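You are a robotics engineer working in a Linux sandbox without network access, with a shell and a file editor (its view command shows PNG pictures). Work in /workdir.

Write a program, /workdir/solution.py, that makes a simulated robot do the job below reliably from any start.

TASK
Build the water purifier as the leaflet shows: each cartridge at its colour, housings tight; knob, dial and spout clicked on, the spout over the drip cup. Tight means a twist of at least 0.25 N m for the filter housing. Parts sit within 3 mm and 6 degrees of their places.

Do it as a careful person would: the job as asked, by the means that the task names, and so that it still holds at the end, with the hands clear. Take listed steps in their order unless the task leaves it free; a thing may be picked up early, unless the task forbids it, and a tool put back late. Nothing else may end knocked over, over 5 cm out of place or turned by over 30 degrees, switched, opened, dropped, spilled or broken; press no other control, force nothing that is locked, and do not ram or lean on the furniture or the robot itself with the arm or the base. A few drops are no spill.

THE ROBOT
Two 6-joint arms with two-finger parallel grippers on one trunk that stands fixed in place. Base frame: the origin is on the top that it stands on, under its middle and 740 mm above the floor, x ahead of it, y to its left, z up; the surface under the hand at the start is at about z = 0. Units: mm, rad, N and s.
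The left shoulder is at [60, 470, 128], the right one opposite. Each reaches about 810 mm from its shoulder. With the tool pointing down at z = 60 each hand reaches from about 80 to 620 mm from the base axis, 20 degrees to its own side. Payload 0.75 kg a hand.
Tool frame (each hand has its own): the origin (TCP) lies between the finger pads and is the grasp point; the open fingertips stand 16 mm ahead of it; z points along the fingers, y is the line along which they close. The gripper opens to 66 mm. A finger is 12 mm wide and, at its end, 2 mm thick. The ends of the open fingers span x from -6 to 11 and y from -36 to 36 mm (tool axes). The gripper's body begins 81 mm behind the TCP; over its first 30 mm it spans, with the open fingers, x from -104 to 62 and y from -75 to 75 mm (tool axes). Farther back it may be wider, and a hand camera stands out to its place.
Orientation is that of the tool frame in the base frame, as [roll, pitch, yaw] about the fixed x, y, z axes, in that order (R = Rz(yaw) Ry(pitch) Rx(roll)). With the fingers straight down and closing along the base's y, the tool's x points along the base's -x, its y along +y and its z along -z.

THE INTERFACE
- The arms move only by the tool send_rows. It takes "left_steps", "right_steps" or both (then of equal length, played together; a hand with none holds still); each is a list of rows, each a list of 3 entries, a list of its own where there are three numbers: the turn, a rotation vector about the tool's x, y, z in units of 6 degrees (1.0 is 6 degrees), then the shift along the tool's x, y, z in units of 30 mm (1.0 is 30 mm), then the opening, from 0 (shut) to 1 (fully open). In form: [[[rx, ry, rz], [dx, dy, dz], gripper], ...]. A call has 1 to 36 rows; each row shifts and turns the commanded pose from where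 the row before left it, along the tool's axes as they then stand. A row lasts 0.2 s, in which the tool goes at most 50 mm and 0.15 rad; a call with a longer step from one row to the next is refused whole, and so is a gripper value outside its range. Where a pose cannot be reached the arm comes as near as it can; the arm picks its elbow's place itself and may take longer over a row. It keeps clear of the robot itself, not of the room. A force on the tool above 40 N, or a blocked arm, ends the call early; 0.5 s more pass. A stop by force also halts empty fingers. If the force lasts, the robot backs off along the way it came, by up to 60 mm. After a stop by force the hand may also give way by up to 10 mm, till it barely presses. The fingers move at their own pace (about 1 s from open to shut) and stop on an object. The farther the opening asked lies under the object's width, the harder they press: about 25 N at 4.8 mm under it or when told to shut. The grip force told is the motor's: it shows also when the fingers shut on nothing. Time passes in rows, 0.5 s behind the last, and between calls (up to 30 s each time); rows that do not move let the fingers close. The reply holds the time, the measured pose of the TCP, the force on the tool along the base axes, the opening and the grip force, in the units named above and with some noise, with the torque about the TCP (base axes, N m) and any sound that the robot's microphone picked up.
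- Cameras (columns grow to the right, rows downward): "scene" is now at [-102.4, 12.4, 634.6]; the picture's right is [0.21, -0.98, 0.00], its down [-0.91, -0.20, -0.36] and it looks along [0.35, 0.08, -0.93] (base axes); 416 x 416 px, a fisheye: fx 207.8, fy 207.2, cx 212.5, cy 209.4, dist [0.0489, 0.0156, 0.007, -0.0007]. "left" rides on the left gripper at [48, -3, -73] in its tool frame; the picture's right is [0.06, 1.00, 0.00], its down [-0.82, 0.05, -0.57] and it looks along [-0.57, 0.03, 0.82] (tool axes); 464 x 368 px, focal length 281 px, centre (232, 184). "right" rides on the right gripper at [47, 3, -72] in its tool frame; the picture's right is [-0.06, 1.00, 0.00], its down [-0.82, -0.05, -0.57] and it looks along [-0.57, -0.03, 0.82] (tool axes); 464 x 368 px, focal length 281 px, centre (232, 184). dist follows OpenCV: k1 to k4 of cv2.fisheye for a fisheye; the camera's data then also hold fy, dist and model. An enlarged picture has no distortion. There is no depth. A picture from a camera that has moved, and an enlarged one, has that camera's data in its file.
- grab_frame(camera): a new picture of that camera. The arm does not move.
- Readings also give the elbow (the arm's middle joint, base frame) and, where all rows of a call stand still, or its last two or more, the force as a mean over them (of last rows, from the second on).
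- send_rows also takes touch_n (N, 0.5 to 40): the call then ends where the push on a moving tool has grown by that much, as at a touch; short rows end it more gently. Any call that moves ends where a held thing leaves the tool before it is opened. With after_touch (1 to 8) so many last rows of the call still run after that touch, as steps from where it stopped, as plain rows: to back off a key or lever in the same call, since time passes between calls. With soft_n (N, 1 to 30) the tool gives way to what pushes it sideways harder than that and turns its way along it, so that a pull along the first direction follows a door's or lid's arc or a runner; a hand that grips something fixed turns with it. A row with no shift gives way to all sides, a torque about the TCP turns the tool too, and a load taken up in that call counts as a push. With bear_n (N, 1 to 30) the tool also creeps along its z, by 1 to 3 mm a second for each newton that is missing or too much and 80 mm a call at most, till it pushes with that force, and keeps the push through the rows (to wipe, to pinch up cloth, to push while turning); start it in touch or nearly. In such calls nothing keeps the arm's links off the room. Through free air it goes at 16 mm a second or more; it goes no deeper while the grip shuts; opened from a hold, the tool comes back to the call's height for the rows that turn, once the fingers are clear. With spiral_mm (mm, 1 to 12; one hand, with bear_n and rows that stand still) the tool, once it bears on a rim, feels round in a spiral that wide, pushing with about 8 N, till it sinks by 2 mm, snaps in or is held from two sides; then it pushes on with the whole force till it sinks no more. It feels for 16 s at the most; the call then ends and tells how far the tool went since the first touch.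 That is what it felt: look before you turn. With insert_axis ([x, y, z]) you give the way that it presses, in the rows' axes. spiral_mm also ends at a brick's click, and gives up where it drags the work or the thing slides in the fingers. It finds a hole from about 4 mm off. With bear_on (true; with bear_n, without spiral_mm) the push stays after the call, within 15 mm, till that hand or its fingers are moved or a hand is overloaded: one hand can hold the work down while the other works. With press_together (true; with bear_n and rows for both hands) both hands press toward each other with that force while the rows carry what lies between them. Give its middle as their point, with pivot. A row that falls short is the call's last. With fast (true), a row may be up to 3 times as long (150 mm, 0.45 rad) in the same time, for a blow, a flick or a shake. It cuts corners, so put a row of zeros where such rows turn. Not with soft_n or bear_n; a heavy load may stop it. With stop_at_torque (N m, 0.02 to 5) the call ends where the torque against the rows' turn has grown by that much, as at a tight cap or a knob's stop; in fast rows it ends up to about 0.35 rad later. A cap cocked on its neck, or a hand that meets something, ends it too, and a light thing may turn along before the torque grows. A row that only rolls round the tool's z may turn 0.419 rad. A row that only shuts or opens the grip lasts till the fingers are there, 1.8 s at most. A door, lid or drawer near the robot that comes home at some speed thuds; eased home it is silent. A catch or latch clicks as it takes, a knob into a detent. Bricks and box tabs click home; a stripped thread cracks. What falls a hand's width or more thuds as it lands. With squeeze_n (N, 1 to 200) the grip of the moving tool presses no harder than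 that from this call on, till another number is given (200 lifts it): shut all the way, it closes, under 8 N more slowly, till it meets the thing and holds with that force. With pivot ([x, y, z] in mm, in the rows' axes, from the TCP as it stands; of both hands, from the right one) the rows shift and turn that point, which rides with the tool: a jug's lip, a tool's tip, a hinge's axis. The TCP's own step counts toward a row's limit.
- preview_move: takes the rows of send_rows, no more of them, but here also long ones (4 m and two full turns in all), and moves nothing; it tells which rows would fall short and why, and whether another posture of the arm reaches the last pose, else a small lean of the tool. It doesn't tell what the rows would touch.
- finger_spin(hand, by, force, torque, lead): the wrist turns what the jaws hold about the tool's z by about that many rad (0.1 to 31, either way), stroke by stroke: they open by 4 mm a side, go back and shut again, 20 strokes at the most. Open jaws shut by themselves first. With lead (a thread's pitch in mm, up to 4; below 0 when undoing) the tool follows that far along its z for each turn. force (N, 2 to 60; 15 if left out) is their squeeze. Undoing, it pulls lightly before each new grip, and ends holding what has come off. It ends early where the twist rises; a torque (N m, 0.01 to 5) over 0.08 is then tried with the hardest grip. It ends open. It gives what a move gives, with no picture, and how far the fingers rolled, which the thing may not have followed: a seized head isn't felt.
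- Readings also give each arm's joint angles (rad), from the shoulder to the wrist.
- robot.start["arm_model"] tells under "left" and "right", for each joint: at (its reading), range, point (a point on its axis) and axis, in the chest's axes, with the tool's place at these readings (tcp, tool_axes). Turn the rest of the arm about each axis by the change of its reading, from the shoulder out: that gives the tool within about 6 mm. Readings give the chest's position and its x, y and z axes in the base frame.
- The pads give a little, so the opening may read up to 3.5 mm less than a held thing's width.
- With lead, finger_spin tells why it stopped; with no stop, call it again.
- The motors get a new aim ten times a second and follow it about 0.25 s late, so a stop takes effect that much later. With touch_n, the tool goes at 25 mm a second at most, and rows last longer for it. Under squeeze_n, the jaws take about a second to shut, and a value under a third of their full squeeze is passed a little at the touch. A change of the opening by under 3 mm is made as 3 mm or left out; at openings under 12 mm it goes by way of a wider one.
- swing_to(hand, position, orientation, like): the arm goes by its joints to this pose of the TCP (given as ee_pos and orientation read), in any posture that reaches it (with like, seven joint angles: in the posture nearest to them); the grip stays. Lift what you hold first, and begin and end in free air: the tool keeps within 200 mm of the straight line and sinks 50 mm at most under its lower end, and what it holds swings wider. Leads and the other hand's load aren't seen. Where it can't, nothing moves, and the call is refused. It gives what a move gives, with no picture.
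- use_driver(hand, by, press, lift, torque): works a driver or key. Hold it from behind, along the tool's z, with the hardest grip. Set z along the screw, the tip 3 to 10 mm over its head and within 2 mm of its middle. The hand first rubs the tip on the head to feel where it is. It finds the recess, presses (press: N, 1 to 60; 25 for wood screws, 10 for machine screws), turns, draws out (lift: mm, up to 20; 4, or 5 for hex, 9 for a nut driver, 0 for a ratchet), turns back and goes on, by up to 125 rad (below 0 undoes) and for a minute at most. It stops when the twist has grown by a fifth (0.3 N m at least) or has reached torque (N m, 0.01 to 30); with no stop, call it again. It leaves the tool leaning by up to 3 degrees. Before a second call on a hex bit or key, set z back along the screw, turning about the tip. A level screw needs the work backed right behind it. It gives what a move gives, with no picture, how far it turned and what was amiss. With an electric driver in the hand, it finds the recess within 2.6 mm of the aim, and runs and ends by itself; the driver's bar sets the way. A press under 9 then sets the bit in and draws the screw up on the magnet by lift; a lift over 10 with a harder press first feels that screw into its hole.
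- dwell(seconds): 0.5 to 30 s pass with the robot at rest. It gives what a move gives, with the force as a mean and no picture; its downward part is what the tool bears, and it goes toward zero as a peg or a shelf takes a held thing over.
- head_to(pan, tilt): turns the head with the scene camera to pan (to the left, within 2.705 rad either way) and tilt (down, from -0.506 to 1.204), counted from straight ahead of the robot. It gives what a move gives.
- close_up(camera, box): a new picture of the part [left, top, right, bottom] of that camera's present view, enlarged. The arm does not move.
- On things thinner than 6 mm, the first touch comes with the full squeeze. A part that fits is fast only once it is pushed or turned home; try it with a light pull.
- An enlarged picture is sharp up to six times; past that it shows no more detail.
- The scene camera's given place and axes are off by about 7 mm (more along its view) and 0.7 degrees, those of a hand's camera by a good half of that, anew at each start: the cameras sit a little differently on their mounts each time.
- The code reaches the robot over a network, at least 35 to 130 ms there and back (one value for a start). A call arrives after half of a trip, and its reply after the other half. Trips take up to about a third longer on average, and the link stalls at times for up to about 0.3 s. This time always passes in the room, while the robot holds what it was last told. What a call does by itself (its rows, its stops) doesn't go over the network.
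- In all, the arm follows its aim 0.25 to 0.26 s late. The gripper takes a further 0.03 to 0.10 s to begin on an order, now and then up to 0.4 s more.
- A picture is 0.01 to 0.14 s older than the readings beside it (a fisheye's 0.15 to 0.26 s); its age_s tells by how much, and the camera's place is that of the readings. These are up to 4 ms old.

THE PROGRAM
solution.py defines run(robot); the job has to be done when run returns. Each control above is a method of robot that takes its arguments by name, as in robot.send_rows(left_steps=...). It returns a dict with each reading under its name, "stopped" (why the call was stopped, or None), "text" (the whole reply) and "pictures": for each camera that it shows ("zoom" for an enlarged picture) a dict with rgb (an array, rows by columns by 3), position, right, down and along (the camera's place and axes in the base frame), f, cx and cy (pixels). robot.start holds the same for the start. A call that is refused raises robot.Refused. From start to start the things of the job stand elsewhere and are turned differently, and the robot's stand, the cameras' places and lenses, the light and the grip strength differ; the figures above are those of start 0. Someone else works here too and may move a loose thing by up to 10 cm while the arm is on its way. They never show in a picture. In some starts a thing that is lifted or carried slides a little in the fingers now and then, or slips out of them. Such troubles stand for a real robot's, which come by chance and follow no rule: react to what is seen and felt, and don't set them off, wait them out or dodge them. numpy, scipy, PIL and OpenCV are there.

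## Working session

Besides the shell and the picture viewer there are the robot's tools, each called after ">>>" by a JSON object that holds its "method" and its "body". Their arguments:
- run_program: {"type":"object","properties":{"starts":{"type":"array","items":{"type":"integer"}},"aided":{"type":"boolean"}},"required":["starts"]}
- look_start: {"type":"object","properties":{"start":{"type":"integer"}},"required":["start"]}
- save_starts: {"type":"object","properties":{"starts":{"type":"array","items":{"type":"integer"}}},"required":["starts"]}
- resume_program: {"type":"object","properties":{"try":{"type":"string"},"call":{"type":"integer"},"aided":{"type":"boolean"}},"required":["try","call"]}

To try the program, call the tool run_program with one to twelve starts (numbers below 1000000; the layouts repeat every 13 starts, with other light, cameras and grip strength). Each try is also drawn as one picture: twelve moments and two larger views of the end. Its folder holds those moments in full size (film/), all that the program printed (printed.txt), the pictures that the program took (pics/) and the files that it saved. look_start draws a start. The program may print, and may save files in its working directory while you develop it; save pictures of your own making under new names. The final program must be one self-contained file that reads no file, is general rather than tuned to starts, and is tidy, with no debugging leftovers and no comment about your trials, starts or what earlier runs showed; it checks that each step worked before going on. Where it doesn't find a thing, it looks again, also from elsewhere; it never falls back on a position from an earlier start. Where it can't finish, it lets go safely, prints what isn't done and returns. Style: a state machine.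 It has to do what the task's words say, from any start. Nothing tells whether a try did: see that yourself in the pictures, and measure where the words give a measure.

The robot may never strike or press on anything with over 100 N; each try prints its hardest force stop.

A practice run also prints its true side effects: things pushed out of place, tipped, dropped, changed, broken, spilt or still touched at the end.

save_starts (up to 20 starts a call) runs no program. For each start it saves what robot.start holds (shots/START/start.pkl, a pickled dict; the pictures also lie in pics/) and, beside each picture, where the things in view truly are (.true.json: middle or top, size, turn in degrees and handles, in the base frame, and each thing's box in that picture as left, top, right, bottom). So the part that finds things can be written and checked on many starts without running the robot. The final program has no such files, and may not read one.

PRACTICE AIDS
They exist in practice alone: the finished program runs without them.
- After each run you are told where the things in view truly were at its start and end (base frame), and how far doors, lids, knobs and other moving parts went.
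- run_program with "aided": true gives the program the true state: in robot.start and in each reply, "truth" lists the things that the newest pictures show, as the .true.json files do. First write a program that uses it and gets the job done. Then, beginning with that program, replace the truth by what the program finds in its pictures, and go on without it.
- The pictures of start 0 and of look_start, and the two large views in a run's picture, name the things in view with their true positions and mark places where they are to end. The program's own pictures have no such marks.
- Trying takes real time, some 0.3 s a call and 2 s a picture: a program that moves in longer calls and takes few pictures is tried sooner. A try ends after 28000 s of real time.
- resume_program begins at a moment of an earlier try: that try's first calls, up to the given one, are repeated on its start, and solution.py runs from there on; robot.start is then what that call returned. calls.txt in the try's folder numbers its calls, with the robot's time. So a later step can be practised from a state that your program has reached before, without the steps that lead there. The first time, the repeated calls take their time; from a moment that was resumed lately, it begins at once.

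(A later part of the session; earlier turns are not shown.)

```bash
cd /workdir; cmp solution.py dev/final_v14.py && echo same; ls dev/src; wc -l dev/src/*.py solution.py; diff -ru dev/src_v14 dev/src
```

```text
same
10_geometry.py
20_shapes.py
30_vision.py
40_arm.py
50_planning.py
55_bench.py
60_survey.py
65_scan.py
80_job.py
   153 dev/src/10_geometry.py
   385 dev/src/20_shapes.py
   261 dev/src/30_vision.py
   347 dev/src/40_arm.py
   178 dev/src/50_planning.py
   269 dev/src/55_bench.py
   173 dev/src/60_survey.py
   268 dev/src/65_scan.py
   943 dev/src/80_job.py
  2916 solution.py
  5893 total
diff -ru dev/src_v14/20_shapes.py dev/src/20_shapes.py
--- dev/src_v14/20_shapes.py	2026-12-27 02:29:37.985006819 +0000
+++ dev/src/20_shapes.py	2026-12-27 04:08:19.561968953 +0000
@@ -379,7 +379,7 @@
     steps += [("month dial", MONTH_DIAL, ORANGE, BASE.dial_post), ("flow knob", FLOW_KNOB, BLUE, BASE.knob_post),
               ("drip cup", DRIP_CUP, GREY, BASE.seat), ("drip grille", DRIP_GRILLE, PALE, BASE.seat),
               ("spout collar", SPOUT_COLLAR, CHROME, BASE.stub), ("spout", SWAN_NECK, CHROME, BASE.stub)]
-    return [Part(name, kind, colour, pose_of(turn(2, -92 * DEG), at + UP * kind.rest))
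+    return [Part(name, kind, colour, pose_of(turn(2, -90 * DEG), at + UP * kind.rest))
             for name, kind, colour, at in steps]
 
 
diff -ru dev/src_v14/80_job.py dev/src/80_job.py
--- dev/src_v14/80_job.py	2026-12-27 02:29:37.984967619 +0000
+++ dev/src/80_job.py	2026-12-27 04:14:49.913545482 +0000
@@ -3,6 +3,7 @@
 MOST_STARTS, MOST_TRIES = 10, 30  # a try is a plan or a setback with one part
 THREAD = 2 * np.pi * BOWL.drop / PITCH  # how far a housing turns till it meets its ring
 TWIST = 0.55  # N m at the wrist, which leaves the housing's share well over what is asked
+ASKEW = 5.5 * DEG  # a spout that points farther off is put on anew
 # The pushes for a click: downward, and away from the shoulder to free what friction holds.
 CLICK_PUSHES = (8, 0), (16, 0), (22, 0), (26, 0), (29, 0), (31, 4), (31, -4), (34, 3), (34, -3), (35, 0)
 PROBES = [far * turn(2, angle * DEG)[:, 0] for far, first in ((1, 0), (1.8, 30))
@@ -291,7 +292,8 @@
         upon = inverse(support) @ pose
         say('support', on_stub, '%.2f %.2f' % (fit.found, fit.visible), step_between(support, fit.pose)[3:])  #dev
         if on_stub:
-            upon = pose_of(turn(2, heading(upon)), seat[:3, 3] + 3 * UP) @ SPOUT_LOOSE
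+            upon = pose_of(turn(2, heading(upon)), seat[:3, 3])
+            upon = upon if self.clicked() else shifted(upon, 3 * UP) @ SPOUT_LOOSE
             return self.sight((fit.pose if sure else support) @ upon, 2 if sure else 3, [0], 0.006, expected=True)
         if not sure:
             return self.sight(pose, 9, [0], 0.006)
@@ -299,6 +301,30 @@
         upon = pose_of(turn(2, heading(upon)) @ SPOUT_ON_PEG[:3, :3], peg)
         return self.sight(fit.pose @ upon, 2.5, [0], 0.006, expected=True)
 
+    def sight_clicked_spout(self):
+        """Fits the spout from where a hand has all of it in view, in the plane of its arch: that shows its heading."""
+        target, marks = carry(self.goal, (SPOUT.reach / 2, 0, SPOUT.height)), carry(self.goal, SPOUT.middle[::3])
+        bearings, leans, distances = grid(np.arange(0, 360, 12) * DEG, span(0.5, 0.25), (210, 280, 380)).T
+        blockers = self.bench.built()
+
+        def merit(look):
+            camera = look[1] @ look[0].mount
+            seen, way = carry(inverse(camera), marks), camera[:3, 3] - target
+            hidden = np.any([solid.hides(marks, camera[:3, 3], 2.0) for solid in blockers], 0)
+            shown = ~hidden & (np.abs(seen[:, 1] / seen[:, 2] + 0.32) < 0.3)  # in the picture, over the fingertips
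+            _, aside, above = unit(way) @ self.goal[:3, :3]
+            return shown.mean() - 1.5 * abs(aside) + 0.4 * above - np.linalg.norm(way) / 1500
+
+        self.park()
+        looks = [(arm, pose) for arm in self.rig.arms
+                 for pose in self.viewpoints(arm, target, tool_axes(bearings, leans), distances)]
+        arm, pose = max(looks, key=merit, default=(self.arm, self.arm.pose))
+        say('outlook', arm.side, len(looks), merit((arm, pose)), (pose @ arm.mount)[:3, 3] - target)  #dev
+        self.go(arm, pose)
+        views = arm.close_look(carry(self.goal, SPOUT.centre), SPOUT.size)
+        self.park()
+        return self.sight(self.goal, 3, [0], 0.006, expected=True, views=views)
+
     def sight_fallen(self):
         """Fits a part that may lie anyhow. It is taken to rest on a level top unless it clearly leans."""
         part, shape, views = self.part, self.kind.shape, self.close_look(self.part.pose)
@@ -545,14 +571,19 @@
         return self.retreat if self.holds_by_edges() else self.lift
 
     def lift(self):
+        """Lifts the part. A spout that is loose on its stub is swivelled instead; a clicked one has to come off."""
         entry, held = self.bench.entry(self.part, self.part.pose), self.arm.pose @ self.grip
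-        if entry and self.kind is SWAN_NECK:
+        fast = entry and self.kind is SWAN_NECK and self.clicked()
+        if entry and self.kind is SWAN_NECK and not fast:
             held = straightened(held)
             self.arm.glide(held @ inverse(self.grip), 15)
             if self.is_on_stub(held) and self.is_on_stub(self.move.goal) and self.swivel_path() is not None:
                 return self.swivel
         self.arm.glide(shifted(held @ inverse(self.grip), UP * max(entry + HOVER, LIFT)), 40)
         self.check_hold()
+        if fast and self.clicked():
+            self.move.goal, self.move.final = self.bench.base @ self.part.seat, True
+            return self.release
         if not self.kind.long:
             self.measure_grip()
         return self.bring
@@ -674,9 +705,8 @@
         if not (final and self.kind is BOWL):
             if self.kind is SWAN_NECK and not self.entry:
                 fit = self.sight(self.goal, 9, [0], 0.012, expected=True)
-            elif self.kind is SWAN_NECK and self.clicked():  # from above, which shows whether it is over the cup
-                self.aim_camera(self.arm, carry(self.goal, SPOUT.centre), 0.0, 0.0, 240)
-                fit = self.sight(self.goal, 3, [0], 0.006, expected=True)
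+            elif self.kind is SWAN_NECK and self.clicked():
+                fit = self.sight_clicked_spout()
             elif self.kind is SWAN_NECK:
                 fit = self.sight(shifted(self.goal, 3 * UP * final) @ SPOUT_LOOSE, 3, [0], 0.006, expected=True)
             else:
@@ -689,7 +719,7 @@
             if not final:
                 return self.survey
             if self.kind.clicks:
-                amiss = not self.clicked() or self.kind is SWAN_NECK and fit.outline > 0.6 and abs(miss[2]) > 8 * DEG
+                amiss = not self.clicked() or self.kind is SWAN_NECK and fit.outline > 0.5 and abs(miss[2]) > ASKEW
             else:
                 amiss = np.linalg.norm(miss[3:]) > 4 or np.linalg.norm(miss[:2]) > 5 * DEG
             cocked = np.linalg.norm(miss[3:5]) < 4 and fit.pose[2, 2] > (0.95 if self.kind is SEAL else 0.88)
```

```bash
cd /workdir/dev; sed -n 1,470p src/80_job.py
```

```text
# ----------------------------------------------------------------- the job

MOST_STARTS, MOST_TRIES = 10, 30  # a try is a plan or a setback with one part
THREAD = 2 * np.pi * BOWL.drop / PITCH  # how far a housing turns till it meets its ring
TWIST = 0.55  # N m at the wrist, which leaves the housing's share well over what is asked
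ASKEW = 5.5 * DEG  # a spout that points farther off is put on anew
# The pushes for a click: downward, and away from the shoulder to free what friction holds.
CLICK_PUSHES = (8, 0), (16, 0), (22, 0), (26, 0), (29, 0), (31, 4), (31, -4), (34, 3), (34, -3), (35, 0)
PROBES = [far * turn(2, angle * DEG)[:, 0] for far, first in ((1, 0), (1.8, 30))
          for angle in first + np.array([0, 120, 240, 300, 60, 180])] + [np.zeros(3)]
SEARCH_SPOTS = ((280, 80), (480, 100), (450, 340), (260, 300), (330, 520), (120, 220))
HEAD_POSES = ((0.0, 1.0), (0.35, 0.85), (-0.35, 1.15))
# The hands' views of the base for the calibration: lean, roll, distance and place along the base.
CALIBRATION_VIEWS = ((0.2, 0, 260, 0), (0.1, 1.3, 210, -50), (0.1, -1.3, 210, 50), (-0.55, 2.6, 220, 0),
                     (-0.55, -2.6, 220, 0), (0.45, 0, 240, 0), (-0.2, 0, 260, 0))


class Job:
    """The state machine. Each state is a method that returns the next state."""

    def __init__(self, robot):
        self.rig = Rig(robot)
        self.head = HeadCamera(self.rig)
        self.calibration = self.bench = None
        self.last_survey = None  # the head's picture from before a part went missing
        self.part = self.move = self.stroke = None
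        self.grip = None  # the held part's pose in the tool's frame
        self.bias = np.eye(4)  # from where the base is to where the working hand finds it
        self.false_starts = 0

    @property
    def arm(self):
        return self.move.arm

    @property
    def kind(self):
        return self.part.kind

    @property
    def goal(self):
        return self.bias @ self.move.goal

    @property
    def entry(self):
        return self.bench.entry(self.part, self.move.goal)

    # moving about

    def other(self, arm):
        return self.rig.arms[arm is self.rig.arms[0]]

    def obstacles(self, arm):
        solids = self.other(arm).solids()
        if self.grip is None:
            return solids + (self.bench.solids() if self.bench else [])
        if arm is not self.arm:
            solids += [solid.placed(self.arm.pose @ self.grip) for solid in self.kind.shape.solids]
        return solids + self.bench.solids(self.part)

    def go(self, arm, pose):
        """Takes a hand, with what it holds, to a pose through free air."""
        if not arm.aim_known:
            arm.rest()
        points = hand_points(arm.opening)
        if self.grip is not None and arm is self.arm:
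            points = np.vstack([points, carry(self.grip, surface_points(self.kind.shape))])
        arm.travel(plan_path(arm, arm.solve(pose)[0], points, self.obstacles(arm)))

    def park(self, but=None):
        """Takes the hands out of each other's way and out of the head camera's view."""
        for arm in self.rig.arms:
            rest = pose_of(tool_axes(0, 0), arm.told_shoulder + (230, -30 * arm.sign, 170))
            if arm is not but and np.linalg.norm(step_between(arm.pose, rest)[3:]) > 40:
                self.go(arm, rest)

    def viewpoints(self, arm, target, axes, distances):
        """Of the tool poses that point the camera at a target, those that the arm can take with room to spare."""
        ahead = carry(arm.mount, unit(np.array([0, -0.2, 1])) * distances[:, None])
        poses = pose_of(axes, target - (axes @ ahead[..., None])[..., 0])
        poses = poses[arm.solve(poses)[1] > 0.05]
        return poses[arm_clearance(arm, arm.solve(poses)[0], hand_points(FULL_OPENING), self.obstacles(arm), 60) > 55]

    def aim_camera(self, arm, target, lean, roll, distance):
        """Points a hand's camera at a target, about as asked. Returns whether the arm can do that."""
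        bearing = np.arctan2(*(target - arm.shoulder)[1::-1])
        rolled, farther, pitch = grid((1, 0.8), (0, 50, -30), 0.15 * np.arange(5)).T
        axes = turn(2, bearing) @ turn(1, -pitch) @ tool_axes(roll * rolled, lean)
        poses = self.viewpoints(arm, target, axes, distance + farther)
        if len(poses):
            self.go(arm, poses[0])
        return len(poses) > 0

    def tool_for(self, goal):
        """The tool's pose that has the held part at a goal."""
        if not self.kind.shape.round:
            return goal @ inverse(self.grip)
        axes = self.move.put[:3, :3]
        axes = swing(axes @ self.grip[:3, 2], goal[:3, 2]) @ axes
        return pose_of(axes, goal[:3, 3] - axes @ self.grip[:3, 3])

    def over_goal(self, height):
        return shifted(self.tool_for(self.goal), UP * height)

    def goal_in_reach(self):
        return self.arm.solve(np.array([self.over_goal(0), self.over_goal(self.entry + HOVER)]))[1].min() > -0.1

    def back_away(self):
        """Takes the open hand off a part: back along the fingers if the arm can, else upward."""
        arm = self.arm
        ways = np.array([backed(arm.pose), backed(arm.pose, 40), shifted(arm.pose, 45 * UP)])
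        able = arm.solve(ways)[1] > -0.1
        if able.any():
            arm.glide(ways[able.argmax()], 60)

    def centre(self, height):
        """Brings the held part's foot to so far over its goal, and well onto the goal's axis."""
        self.arm.glide(self.over_goal(height), 30, touch_n=20)
        error = self.arm.settle(self.over_goal(height), 0.6, self.grip[:3, 3], upright=0.25)
        say('centred %.1f' % error, self.held_miss())  #dev

    def descend(self, height):
        """Lowers the held part till its foot is so far over its goal. Returns how much is left of the way."""
        for _ in range(2):
            self.arm.follow(self.arm.line(self.over_goal(height), 22), free=False, touch_n=20)
            self.check_hold()
            say('down to %.0f' % height, self.held_miss(), self.arm.reads('contact_force'))  #dev
            if self.held_miss()[2] - height < 1.5 or self.arm.reads("contact_force")[2] > 8:
                break
        return self.held_miss()[2] - height

    def feel_down(self, height, pitch):
        """Lowers the held part; where it stands on something, lifts it and tries a pitch or two to the sides."""
        bias = self.bias
        for probe in PROBES[:2 + self.part.tries] if self.kind is SWAN_NECK else PROBES:
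            left = self.descend(height)
            if left < 3.5:
                return
            self.bias = shifted(bias, pitch * probe)
            self.centre(height + left + 4)
        raise Trouble(f"the {self.part.name} does not go on")

    def push_to_click(self):
        arm, start = self.arm, self.arm.pose[2, 3]
        if not self.clicked():
            arm.press([out * arm.outward - down * UP for down, out in CLICK_PUSHES],
                      lambda: self.clicked() or arm.pose[2, 3] < start - 28)

    def swivel_path(self):
        """Joints that turn the held spout about its foot to its goal, the way round that is clear of the housings;
        None if the arm cannot go that way."""
        arm, held = self.arm, self.arm.pose @ self.grip
        seat = self.bench.base @ self.part.seat
        start, end = ((heading(inverse(seat) @ pose) + np.pi / 2) % (2 * np.pi) - np.pi / 2
                      for pose in (held, self.move.goal))
        axes = seat[:3, :3] @ turn(2, np.linspace(start, end, int(abs(end - start) / 0.06) + 3))
        path, room = arm.solve(pose_of(axes, held[:3, 3]) @ inverse(self.grip))
        gap = arm_clearance(arm, path, hand_points(arm.opening), self.obstacles(arm))
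        say('swivel', round(start / DEG), round(end / DEG), 'room %.2f gap %.1f step %.2f' % (room.min(), gap.min(), np.abs(np.diff(path, axis=0)).max()))  #dev
        able = room.min() > -0.1 and gap.min() > 4 and np.abs(np.diff([arm.joints, *path], axis=0)).max() < 0.3
        return path if able else None

    def along_stroke(self, angles, turned):
        """Joints at angles of the screwing stroke, for a housing that has been turned on so far."""
        steps = np.asarray(angles) / SPIN_STEP
        before = np.clip(steps.astype(int), 0, len(self.stroke.tools) - 2)
        sunk = -UP * np.minimum(np.broadcast_to(turned, steps.shape), THREAD)[:, None] * PITCH / (2 * np.pi)
        a, b = (self.arm.solve(shifted(self.stroke.tools[before + i], sunk))[0] for i in (0, 1))
        return a + (b - a) * (steps - before)[:, None]

    # looking and feeling

    def holds(self):
        return -4 < self.arm.opening - self.kind.width < 2.5

    def holds_by_edges(self):
        """Whether only the fingers' edges have the spout's tube. After some tries, less will do."""
        return self.kind is SWAN_NECK and self.arm.opening < (8.8 if len(self.part.tried) < 4 else 7.5)

    def holds_too_low(self):
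        """Whether the fingertips would meet the cup's rim before the grille is in. After some tries, it will do."""
        tips = carry(inverse(self.grip), hand_points(self.kind.width)[:TIP_POINTS])
        return self.kind is DRIP_GRILLE and self.move.final and tips[:, 2].min() < 2.6 and self.part.tries < 5

    def check_hold(self):
        if not self.holds():
            raise Trouble(f"the {self.part.name} is not in the fingers")

    def clicked(self):
        return [sound for sound in self.rig.sounds if sound in ("snap", "pop")][-1:] == ["snap"]

    def is_on_stub(self, pose):
        return np.linalg.norm((self.bench.base @ self.part.seat - pose)[:3, 3]) < 12

    def held_miss(self):
        """How far the held part's foot is from its goal."""
        return (self.arm.pose @ self.grip)[:3, 3] - self.goal[:3, 3]

    def lay_out(self, view):
        """Starts the picture of the table afresh."""
        self.bench = Bench(self.rig.arms, self.calibration.base)
        scan = Scan(view, self.bench)
        scan.find_base()
        self.bench.fixtures += scan.find_leaflet()
        scan.find_loose_things()

    def close_look(self, pose):
        return self.arm.close_look(carry(pose, self.kind.shape.centre), self.kind.shape.size)

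    def outlooks(self, target, marks, weights=None):
        """The free hand's poses for looking at a target, where they look from, and how much they see of the marks."""
        arm = self.other(self.arm)
        bearings, leans, distances = grid(np.arange(0, 360, 12) * DEG, (0.2, 0.45, 0.7, 0.95), (240, 310, 400, 520)).T
        poses = self.viewpoints(arm, target, tool_axes(bearings, leans), distances)
        eyes = (poses @ arm.mount)[:, :3, 3]
        blockers = self.bench.solids(self.part) + self.arm.solids()
        hidden = [np.average(np.any([solid.hides(marks, eye, 2.0) for solid in blockers], 0), weights=weights)
                  for eye in eyes]
        return poses, eyes - target, 1 - np.array(hidden)

    def look_from(self, pose, target, size):
        """The free hand's pictures of a target that the working hand is at."""
        arm = self.other(self.arm)
        self.go(arm, pose)
        views = arm.close_look(target, size)
        for view, points in product(views, self.arm.outline()):
            view.cover(points, view.f / 70)
        return views

    def side_look(self):
        """The free hand's picture of the held part, as nearly along the fingers' line as it can be had."""
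        shape, held = self.kind.shape, self.arm.pose @ self.grip
        target, marks = carry(held, shape.centre * 0.8), carry(held, surface_points(shape)[::3])
        poses, ways, shown = self.outlooks(target, marks, np.exp(-marks[:, 2] / 60))
        if not len(poses):
            return []
        merit = shown * (0.3 + np.abs(unit(ways) @ self.arm.pose[:3, 1])) - np.linalg.norm(ways, axis=1) / 1500
        views = self.look_from(poses[merit.argmax()], target, 1.2 * shape.size)
        self.park(but=self.arm)
        base = self.bias @ self.bench.base
        seen = self.fit_base(views[0], base, [0.003, 0.003, 0.005, 2, 2, 1])
        if seen is not None:
            views[-1].pose = base @ inverse(seen) @ views[-1].pose
        return views[-1:]

    def stub_looks(self):
        """The free hand's pictures of the spout's stub and what is over it, from two sides well apart."""
        target = self.goal[:3, 3] + 22 * UP
        marks = target + np.c_[13 * turn(2, np.arange(40) * 2.4)[:, :2, 0], np.linspace(-17, 30, 40)]
        poses, ways, shown = self.outlooks(target, marks)
        if not len(poses):
            return []
        merit = shown ** 2 - np.linalg.norm(ways, axis=1) / 1500 - 0.5 * np.abs(unit(ways)[:, 2] - 0.5)
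        apart = np.linalg.norm(np.cross(unit(ways)[:, None], unit(ways)), axis=-1)
        pair = np.unravel_index(np.argmax(merit[:, None] + merit + 1.5 * np.minimum(apart, 0.85)), apart.shape)
        say('pair', shown[list(pair)], ways[list(pair)].round().tolist(), apart[pair])  #dev
        return (self.look_from(poses[i], target, 70) for i in set(pair))

    def fit_base(self, view, base, spread):
        """The pose of the base in a picture of the part's seat, or None."""
        seat = pose_of(place=self.part.seat[:3, 3])
        blockers = self.bench.built() + [solid.placed(self.arm.pose @ self.grip) for solid in self.kind.shape.blinds]
        fit = fit_shape([view], About(BASE, seat[:3, 3]), base @ seat, spread, 3.5, blockers)
        say('base found %.2f vis %.2f' % (fit.found, fit.visible), step_between(base @ seat, fit.pose) / [DEG, DEG, DEG, 1, 1, 1], 'sd', np.sqrt(np.diag(np.linalg.inv(fit.information + np.diag([1e5, 1e5, 4e4, .7, .7, 2]))))[3:]); show('base', view, [(About(BASE, seat[:3, 3]), fit.pose)])  #dev
        return fit.pose @ inverse(seat) if fit.found > 0.4 and fit.visible > 0.02 else None

    def sight(self, pose, doubt, heights, tilt, expected=False, views=None):
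        """Fits the part within so many mm of a pose, near one of the heights over it, and tilted by about so much."""
        shape, views = self.kind.shape, views or self.close_look(pose)
        spun = shape.round and (abs(pose[2, 2]) > 0.9 or tilt > 0.1)
        turns, axes = ([0.0], pose[:3, :3]) if spun else (span(0.15, 0.03 + tilt / 3), np.eye(3))
        tilts, shifts = span(2 * tilt, 0.07), span(doubt, 1.5 + 5 * tilt)
        about = pose_of(place=carry(pose, shape.centre))
        leans = nudged(about, np.pad(grid(tilts, tilts, turns) @ axes.T, ((0, 0), (0, 3)))) @ inverse(about) @ pose
        guesses = shifted(leans[:, None], grid(shifts, shifts, heights)).astype(np.float32).reshape(-1, 4, 4)
        spread = [tilt, tilt, max(tilt, 0.03), min(doubt / 2, 4), min(doubt / 2, 4), 2 if len(heights) > 1 else 0.5]
        fit = seek_shape(views, shape, guesses, spread, self.bench.solids(self.part), likely=[pose] * expected)
        if self.part.fallen and shape.mark and fit.outline > 0.45 and shows_other_end(views[-1], shape, fit.pose):
            fit = fit_shape(views, shape, fit.pose @ flipped(shape), spread, 2.5, self.bench.solids(self.part))
        say('sight', self.part.name, 'found %.2f/%.2f w%.2f vis %.2f' % (fit.found, fit.outline, fit.worst, fit.visible), step_between(pose, fit.pose) / [DEG, DEG, DEG, 1, 1, 1], 'truth', versus(self, fit.pose)); show('sight', views[-1], [(shape, fit.pose)])  #dev
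        return fit

    def sight_upright_spout(self):
        """Seen edge-on, the spout tells little of how far off it is; the base or the block under it tells more."""
        pose, seat, on_stub = self.part.pose, self.part.seat, self.is_on_stub(self.part.pose)
        shape, support = (BASE, self.bench.base) if on_stub else (PEG_BLOCK, self.bench.stands.get(PEG_BLOCK))
        if support is None:
            return self.sight(pose, 9, [0], 0.006)
        guesses = nudged(support, grid([0], [0], span(0.04, 0.02), span(8, 1.5), span(8, 1.5), [0]))
        blockers = [solid for part in self.bench.parts if part.pose is not None for solid in part.solids]
        fit = seek_shape([self.arm.look()], shape, guesses, [0.003, 0.003, 0.02, 3, 3, 0.7], blockers)
        sure = fit.found > 0.75 and fit.visible > 0.04 if on_stub else fit.found > 0.9 and fit.visible > 0.2
        upon = inverse(support) @ pose
        say('support', on_stub, '%.2f %.2f' % (fit.found, fit.visible), step_between(support, fit.pose)[3:])  #dev
        if on_stub:
            upon = pose_of(turn(2, heading(upon)), seat[:3, 3])
            upon = upon if self.clicked() else shifted(upon, 3 * UP) @ SPOUT_LOOSE
            return self.sight((fit.pose if sure else support) @ upon, 2 if sure else 3, [0], 0.006, expected=True)
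        if not sure:
            return self.sight(pose, 9, [0], 0.006)
        peg = SPOUT_ON_PEG[:3, 3] * (-np.sign(upon[0, 3]), 1, 1)
        upon = pose_of(turn(2, heading(upon)) @ SPOUT_ON_PEG[:3, :3], peg)
        return self.sight(fit.pose @ upon, 2.5, [0], 0.006, expected=True)

    def sight_clicked_spout(self):
        """Fits the spout from where a hand has all of it in view, in the plane of its arch: that shows its heading."""
        target, marks = carry(self.goal, (SPOUT.reach / 2, 0, SPOUT.height)), carry(self.goal, SPOUT.middle[::3])
        bearings, leans, distances = grid(np.arange(0, 360, 12) * DEG, span(0.5, 0.25), (210, 280, 380)).T
        blockers = self.bench.built()

        def merit(look):
            camera = look[1] @ look[0].mount
            seen, way = carry(inverse(camera), marks), camera[:3, 3] - target
            hidden = np.any([solid.hides(marks, camera[:3, 3], 2.0) for solid in blockers], 0)
            shown = ~hidden & (np.abs(seen[:, 1] / seen[:, 2] + 0.32) < 0.3)  # in the picture, over the fingertips
            _, aside, above = unit(way) @ self.goal[:3, :3]
            return shown.mean() - 1.5 * abs(aside) + 0.4 * above - np.linalg.norm(way) / 1500

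        self.park()
        looks = [(arm, pose) for arm in self.rig.arms
                 for pose in self.viewpoints(arm, target, tool_axes(bearings, leans), distances)]
        arm, pose = max(looks, key=merit, default=(self.arm, self.arm.pose))
        say('outlook', arm.side, len(looks), merit((arm, pose)), (pose @ arm.mount)[:3, 3] - target)  #dev
        self.go(arm, pose)
        views = arm.close_look(carry(self.goal, SPOUT.centre), SPOUT.size)
        self.park()
        return self.sight(self.goal, 3, [0], 0.006, expected=True, views=views)

    def sight_fallen(self):
        """Fits a part that may lie anyhow. It is taken to rest on a level top unless it clearly leans."""
        part, shape, views = self.part, self.kind.shape, self.close_look(self.part.pose)
        poses, part.rivals = [part.pose, *part.rivals], ()

        def merit(fit):
            return (0.7 * fit.outline + 0.3 * fit.found) * fit.evenness * min(fit.visible / 0.3, 1) ** 0.5

        level = max((self.sight(pose, 12, span(2 * shape.round, 2), 0.012, views=views)
                     for pose in distinct(shape, [settled(self.bench, shape, pose) for pose in poses])), key=merit)
        fits = [self.sight(pose, 12, span(6, 3), 0.11, True, views) for pose in poses]
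        if max(map(merit, [level, *fits])) < 0.55 + 0.25 * (shape is RING) and shape.round:
            fits.append(self.sight(part.pose, 15, span(12, 6), 0.25, views=views))
        leaning = max(fits, key=merit)
        if shape is SPOUT:  # its thin outline tells little of how far off it is
            others = self.bench.solids(part)
            pose = rested(shape, leaning.pose, views[0].eye, others, 36)
            leaning = fit_shape(views, shape, pose, [0.05, 0.05, 0.05, 2, 2, 0.5], 5, others)
        say('fallen: level %.2f leaning %.2f' % (merit(level), merit(leaning)), versus(self, level.pose), versus(self, leaning.pose))  #dev
        return level if merit(level) > merit(leaning) - (0.1 if shape.round else 0.15) else leaning

    def find_close_by(self):
        """Finds the loose part about where it is thought to be. Returns by what step that has changed."""
        part = self.part
        if self.kind is SWAN_NECK and self.bench.entry(part, part.pose):
            fit = self.sight_upright_spout()
        elif part.fallen or part.tried or self.kind is SWAN_NECK:
            fit = self.sight_fallen()
        else:
            fit = self.sight(part.pose, 12, span(6, 2), 0.006 if part.pose[2, 2] > 0.999 else 0.02)
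        faint = self.kind is BOWL and self.bench.entry(part, part.pose)  # its cartridge shows through
        if fit.outline * (fit.evenness if part.losses else 1) < (0.33 if faint else 0.5):
            part.lose(part.pose)
            raise Trouble(f"the {part.name} is not where it was")
        pose = surfaced(self.kind.shape, fit.pose, carry(self.arm.pose, self.arm.mount[:3, 3]))
        step, part.pose = step_between(part.pose, pose), pose
        return step

    def measure_grip(self):
        """Finds how the part sits in the fingers. Returns whether it has slid far."""
        tool, pinch = self.arm.pose, pose_of(place=carry(inverse(self.grip), PINCH))
        views = (self.side_look() if self.kind.long else []) + self.close_look(tool @ self.grip)
        shape = About(self.kind.shape, pinch[:3, 3])
        slides = span(min(self.kind.shape.height / 2 + 4, 24), 1.5)
        guesses = tool @ nudged(self.grip @ pinch, grid([0], span(0.4, 0.04), [0], slides, [0], slides))
        sway = 0.05 if self.kind.wall else 0.015
        fit = seek_shape(views, shape, guesses, [sway, 0.04, sway, 2, 0.7, 2], self.bench.solids(self.part),
                         tool[:3, :3], [tool @ self.grip @ pinch], 0.0 if self.kind.long else 0.012)
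        slide = step_between(self.grip @ pinch, inverse(tool) @ fit.pose)
        say('grip %.2f/%.2f vis %.2f' % (fit.found, fit.outline, fit.visible), slide / [DEG, DEG, DEG, 1, 1, 1], 'opening', self.arm.opening, 'truth', versus(self, fit.pose @ inverse(pinch)), 'before', versus(self, tool @ self.grip)); show('grip', views[-1], [(shape, fit.pose)]); self.kind.long and show('side', views[0], [(shape, fit.pose)])  #dev
        if fit.outline < 0.45:
            return False
        self.grip = inverse(tool) @ fit.pose @ inverse(pinch)
        return np.linalg.norm(slide[:3]) > 0.15 or np.linalg.norm(slide[3:]) > 7

    def measure_socket(self):
        """Finds how the held spout stands to its stub, and takes that for its grip. Returns by how much it was off."""
        stub = self.bias @ self.bench.base @ pose_of(place=BASE.stub)
        information, pull = np.diag(1 / np.square([0.03, 0.03, 0.005, 3, 3, 3])), np.zeros(6)
        built = [solid for solid in self.bench.built() if np.linalg.norm((solid.pose - stub)[:2, 3]) > 20]
        for views in self.stub_looks():
            held, axes = self.arm.pose @ self.grip, views[0].pose[:3, :3]
            around = grid(span(9, 0.9), span(9, 0.9), [0]) @ axes.T
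            blockers = built + [solid.placed(held) for solid in SOCKET.solids]
            seat = seek_shape(views, STUB_IN_COLLAR, shifted(stub, around), [0.002] * 3 + [3, 3, 0.5], blockers,
                              axes, [stub])
            spigot = fit_shape(views[-1:], SPIGOT, seat.pose, [0.002] * 3 + [0.2, 0.1, 0.1], 1.0, blockers, axes=axes)
            show('wide', views[0], [(SPIGOT, stub), (SPOUT, held)]); show('stub', views[-1], [(SPIGOT, stub), (SPOUT, held)]); before = step_between(stub, seat.pose)[3:] @ axes; pickle.dump((held, stub, [(b.pose, b.half) for b in built]), open('k%04d.pkl' % SPY[0].n, 'wb'))  #dev
            for view in views:
                view.pose = shifted(view.pose, (stub - spigot.pose)[:3, 3])
            leaning = nudged(held, np.outer(span(0.15, 0.025), np.r_[axes[:, 2], 0, 0, 0]))
            fit = seek_shape(views, SPOUT, shifted(leaning[:, None], around).reshape(-1, 4, 4),
                             [0.01, 0.01, 0.05, 4, 4, 0.5], built, axes, [held])
            say('socket', 'stub %.2f/%.2f vis %.2f' % (seat.found, seat.outline, seat.visible), before, step_between(seat.pose, spigot.pose)[3:] @ axes, 'spout %.2f/%.2f vis %.2f' % (fit.found, fit.outline, fit.visible), step_between(held, fit.pose)[:3] @ axes / DEG, step_between(held, fit.pose)[3:] @ axes); show('socket', views[-1], [(SPOUT, fit.pose), (STUB_IN_COLLAR, stub)])  #dev
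            if min(seat.found, fit.outline) > 0.45:
                information += fit.information
                pull += fit.information @ step_between(held, fit.pose)
        step = np.linalg.solve(information, pull)
        say('line-up', step / [DEG, DEG, DEG, 1, 1, 1], 'miss', self.held_miss())  #dev
        self.grip = inverse(self.arm.pose) @ nudged(self.arm.pose @ self.grip, step)
        return np.linalg.norm(step * (60, 60, 0, 1, 1, 0.3))

    def measure_goal(self):
        """Finds the base by the hand that holds the part over it, or else checks it by the head."""
        base = self.bench.base
        seen = self.fit_base(self.arm.look(), base, [0.003, 0.003, 0.005, 1.2, 1.2, 0.7])
        if seen is not None:
            self.bias = seen @ inverse(base)
            return
        Scan(self.head.look(), self.bench).find_base()
        if self.bench.base is not base:
            self.move.goal = self.bench.base @ inverse(base) @ self.move.goal
            raise Trouble("the base has been shifted")

    # states: getting ready

    def orient(self):
        """Finds the base and what stands around it."""
        self.park()
        self.head.turn_to(*HEAD_POSES[self.false_starts % len(HEAD_POSES)])
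        view = self.head.look()
        fit = find_base(view)
        say('base', fit.pose[:3, 3], heading(fit.pose) / DEG, fit.found, fit.visible)  #dev
        if fit.found < 0.5:
            raise Trouble("the base is not to be seen")
        self.calibration = Calibration(self.rig.arms, self.head, view, fit)
        self.lay_out(view)
        return self.calibrate

    def calibrate(self):
        """Lets each hand look at its fingers, and at the base from several sides."""
        calibration = self.calibration
        for arm in self.rig.arms:
            fingers_seen, seen = calibration.see_fingers(arm), 0
            calibration.solve()
            for lean, roll, distance, along in CALIBRATION_VIEWS:
                if self.aim_camera(arm, carry(calibration.base, (along, 0, DECK)), lean, roll, distance):
                    fingers_seen = fingers_seen or calibration.see_fingers(arm)
                    seen += calibration.see_base(arm, (0.16, 0.08, 0.05)[min(seen, 2)])
                    say(arm.side, fingers_seen, seen, arm.offsets * 100, step_between(arm.told_mount, arm.mount) * [100, 100, 100, 1, 1, 1], calibration.base[:2, 3], heading(calibration.base) / DEG)  #dev
            self.park()
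            if seen < 4 - bool(self.false_starts) or not fingers_seen:
                raise Trouble(f"the {arm.side} hand has not seen enough to be calibrated")
        say('misses', np.linalg.norm(calibration.misses(calibration.state)[39:].reshape(-1, 6), axis=1))  #dev
        self.lay_out(self.head.look())
        if self.bench.base is not calibration.base:
            raise Trouble("the base has been shifted during the calibration")
        return self.choose

    # states: fetching a part

    def choose(self):
        """Goes on to the leaflet's next step."""
        self.part = next((part for part in self.bench.parts if not part.done), None)
        if self.part is None:
            return self.finish
        return self.seize if self.part.home else self.survey

    def survey(self):
        """Looks over the table, where things may have been moved."""
        self.park()
        view = self.head.look()
        scan = Scan(view, self.bench, self.last_survey if self.part.losses and self.part.tries % 5 else None)
```

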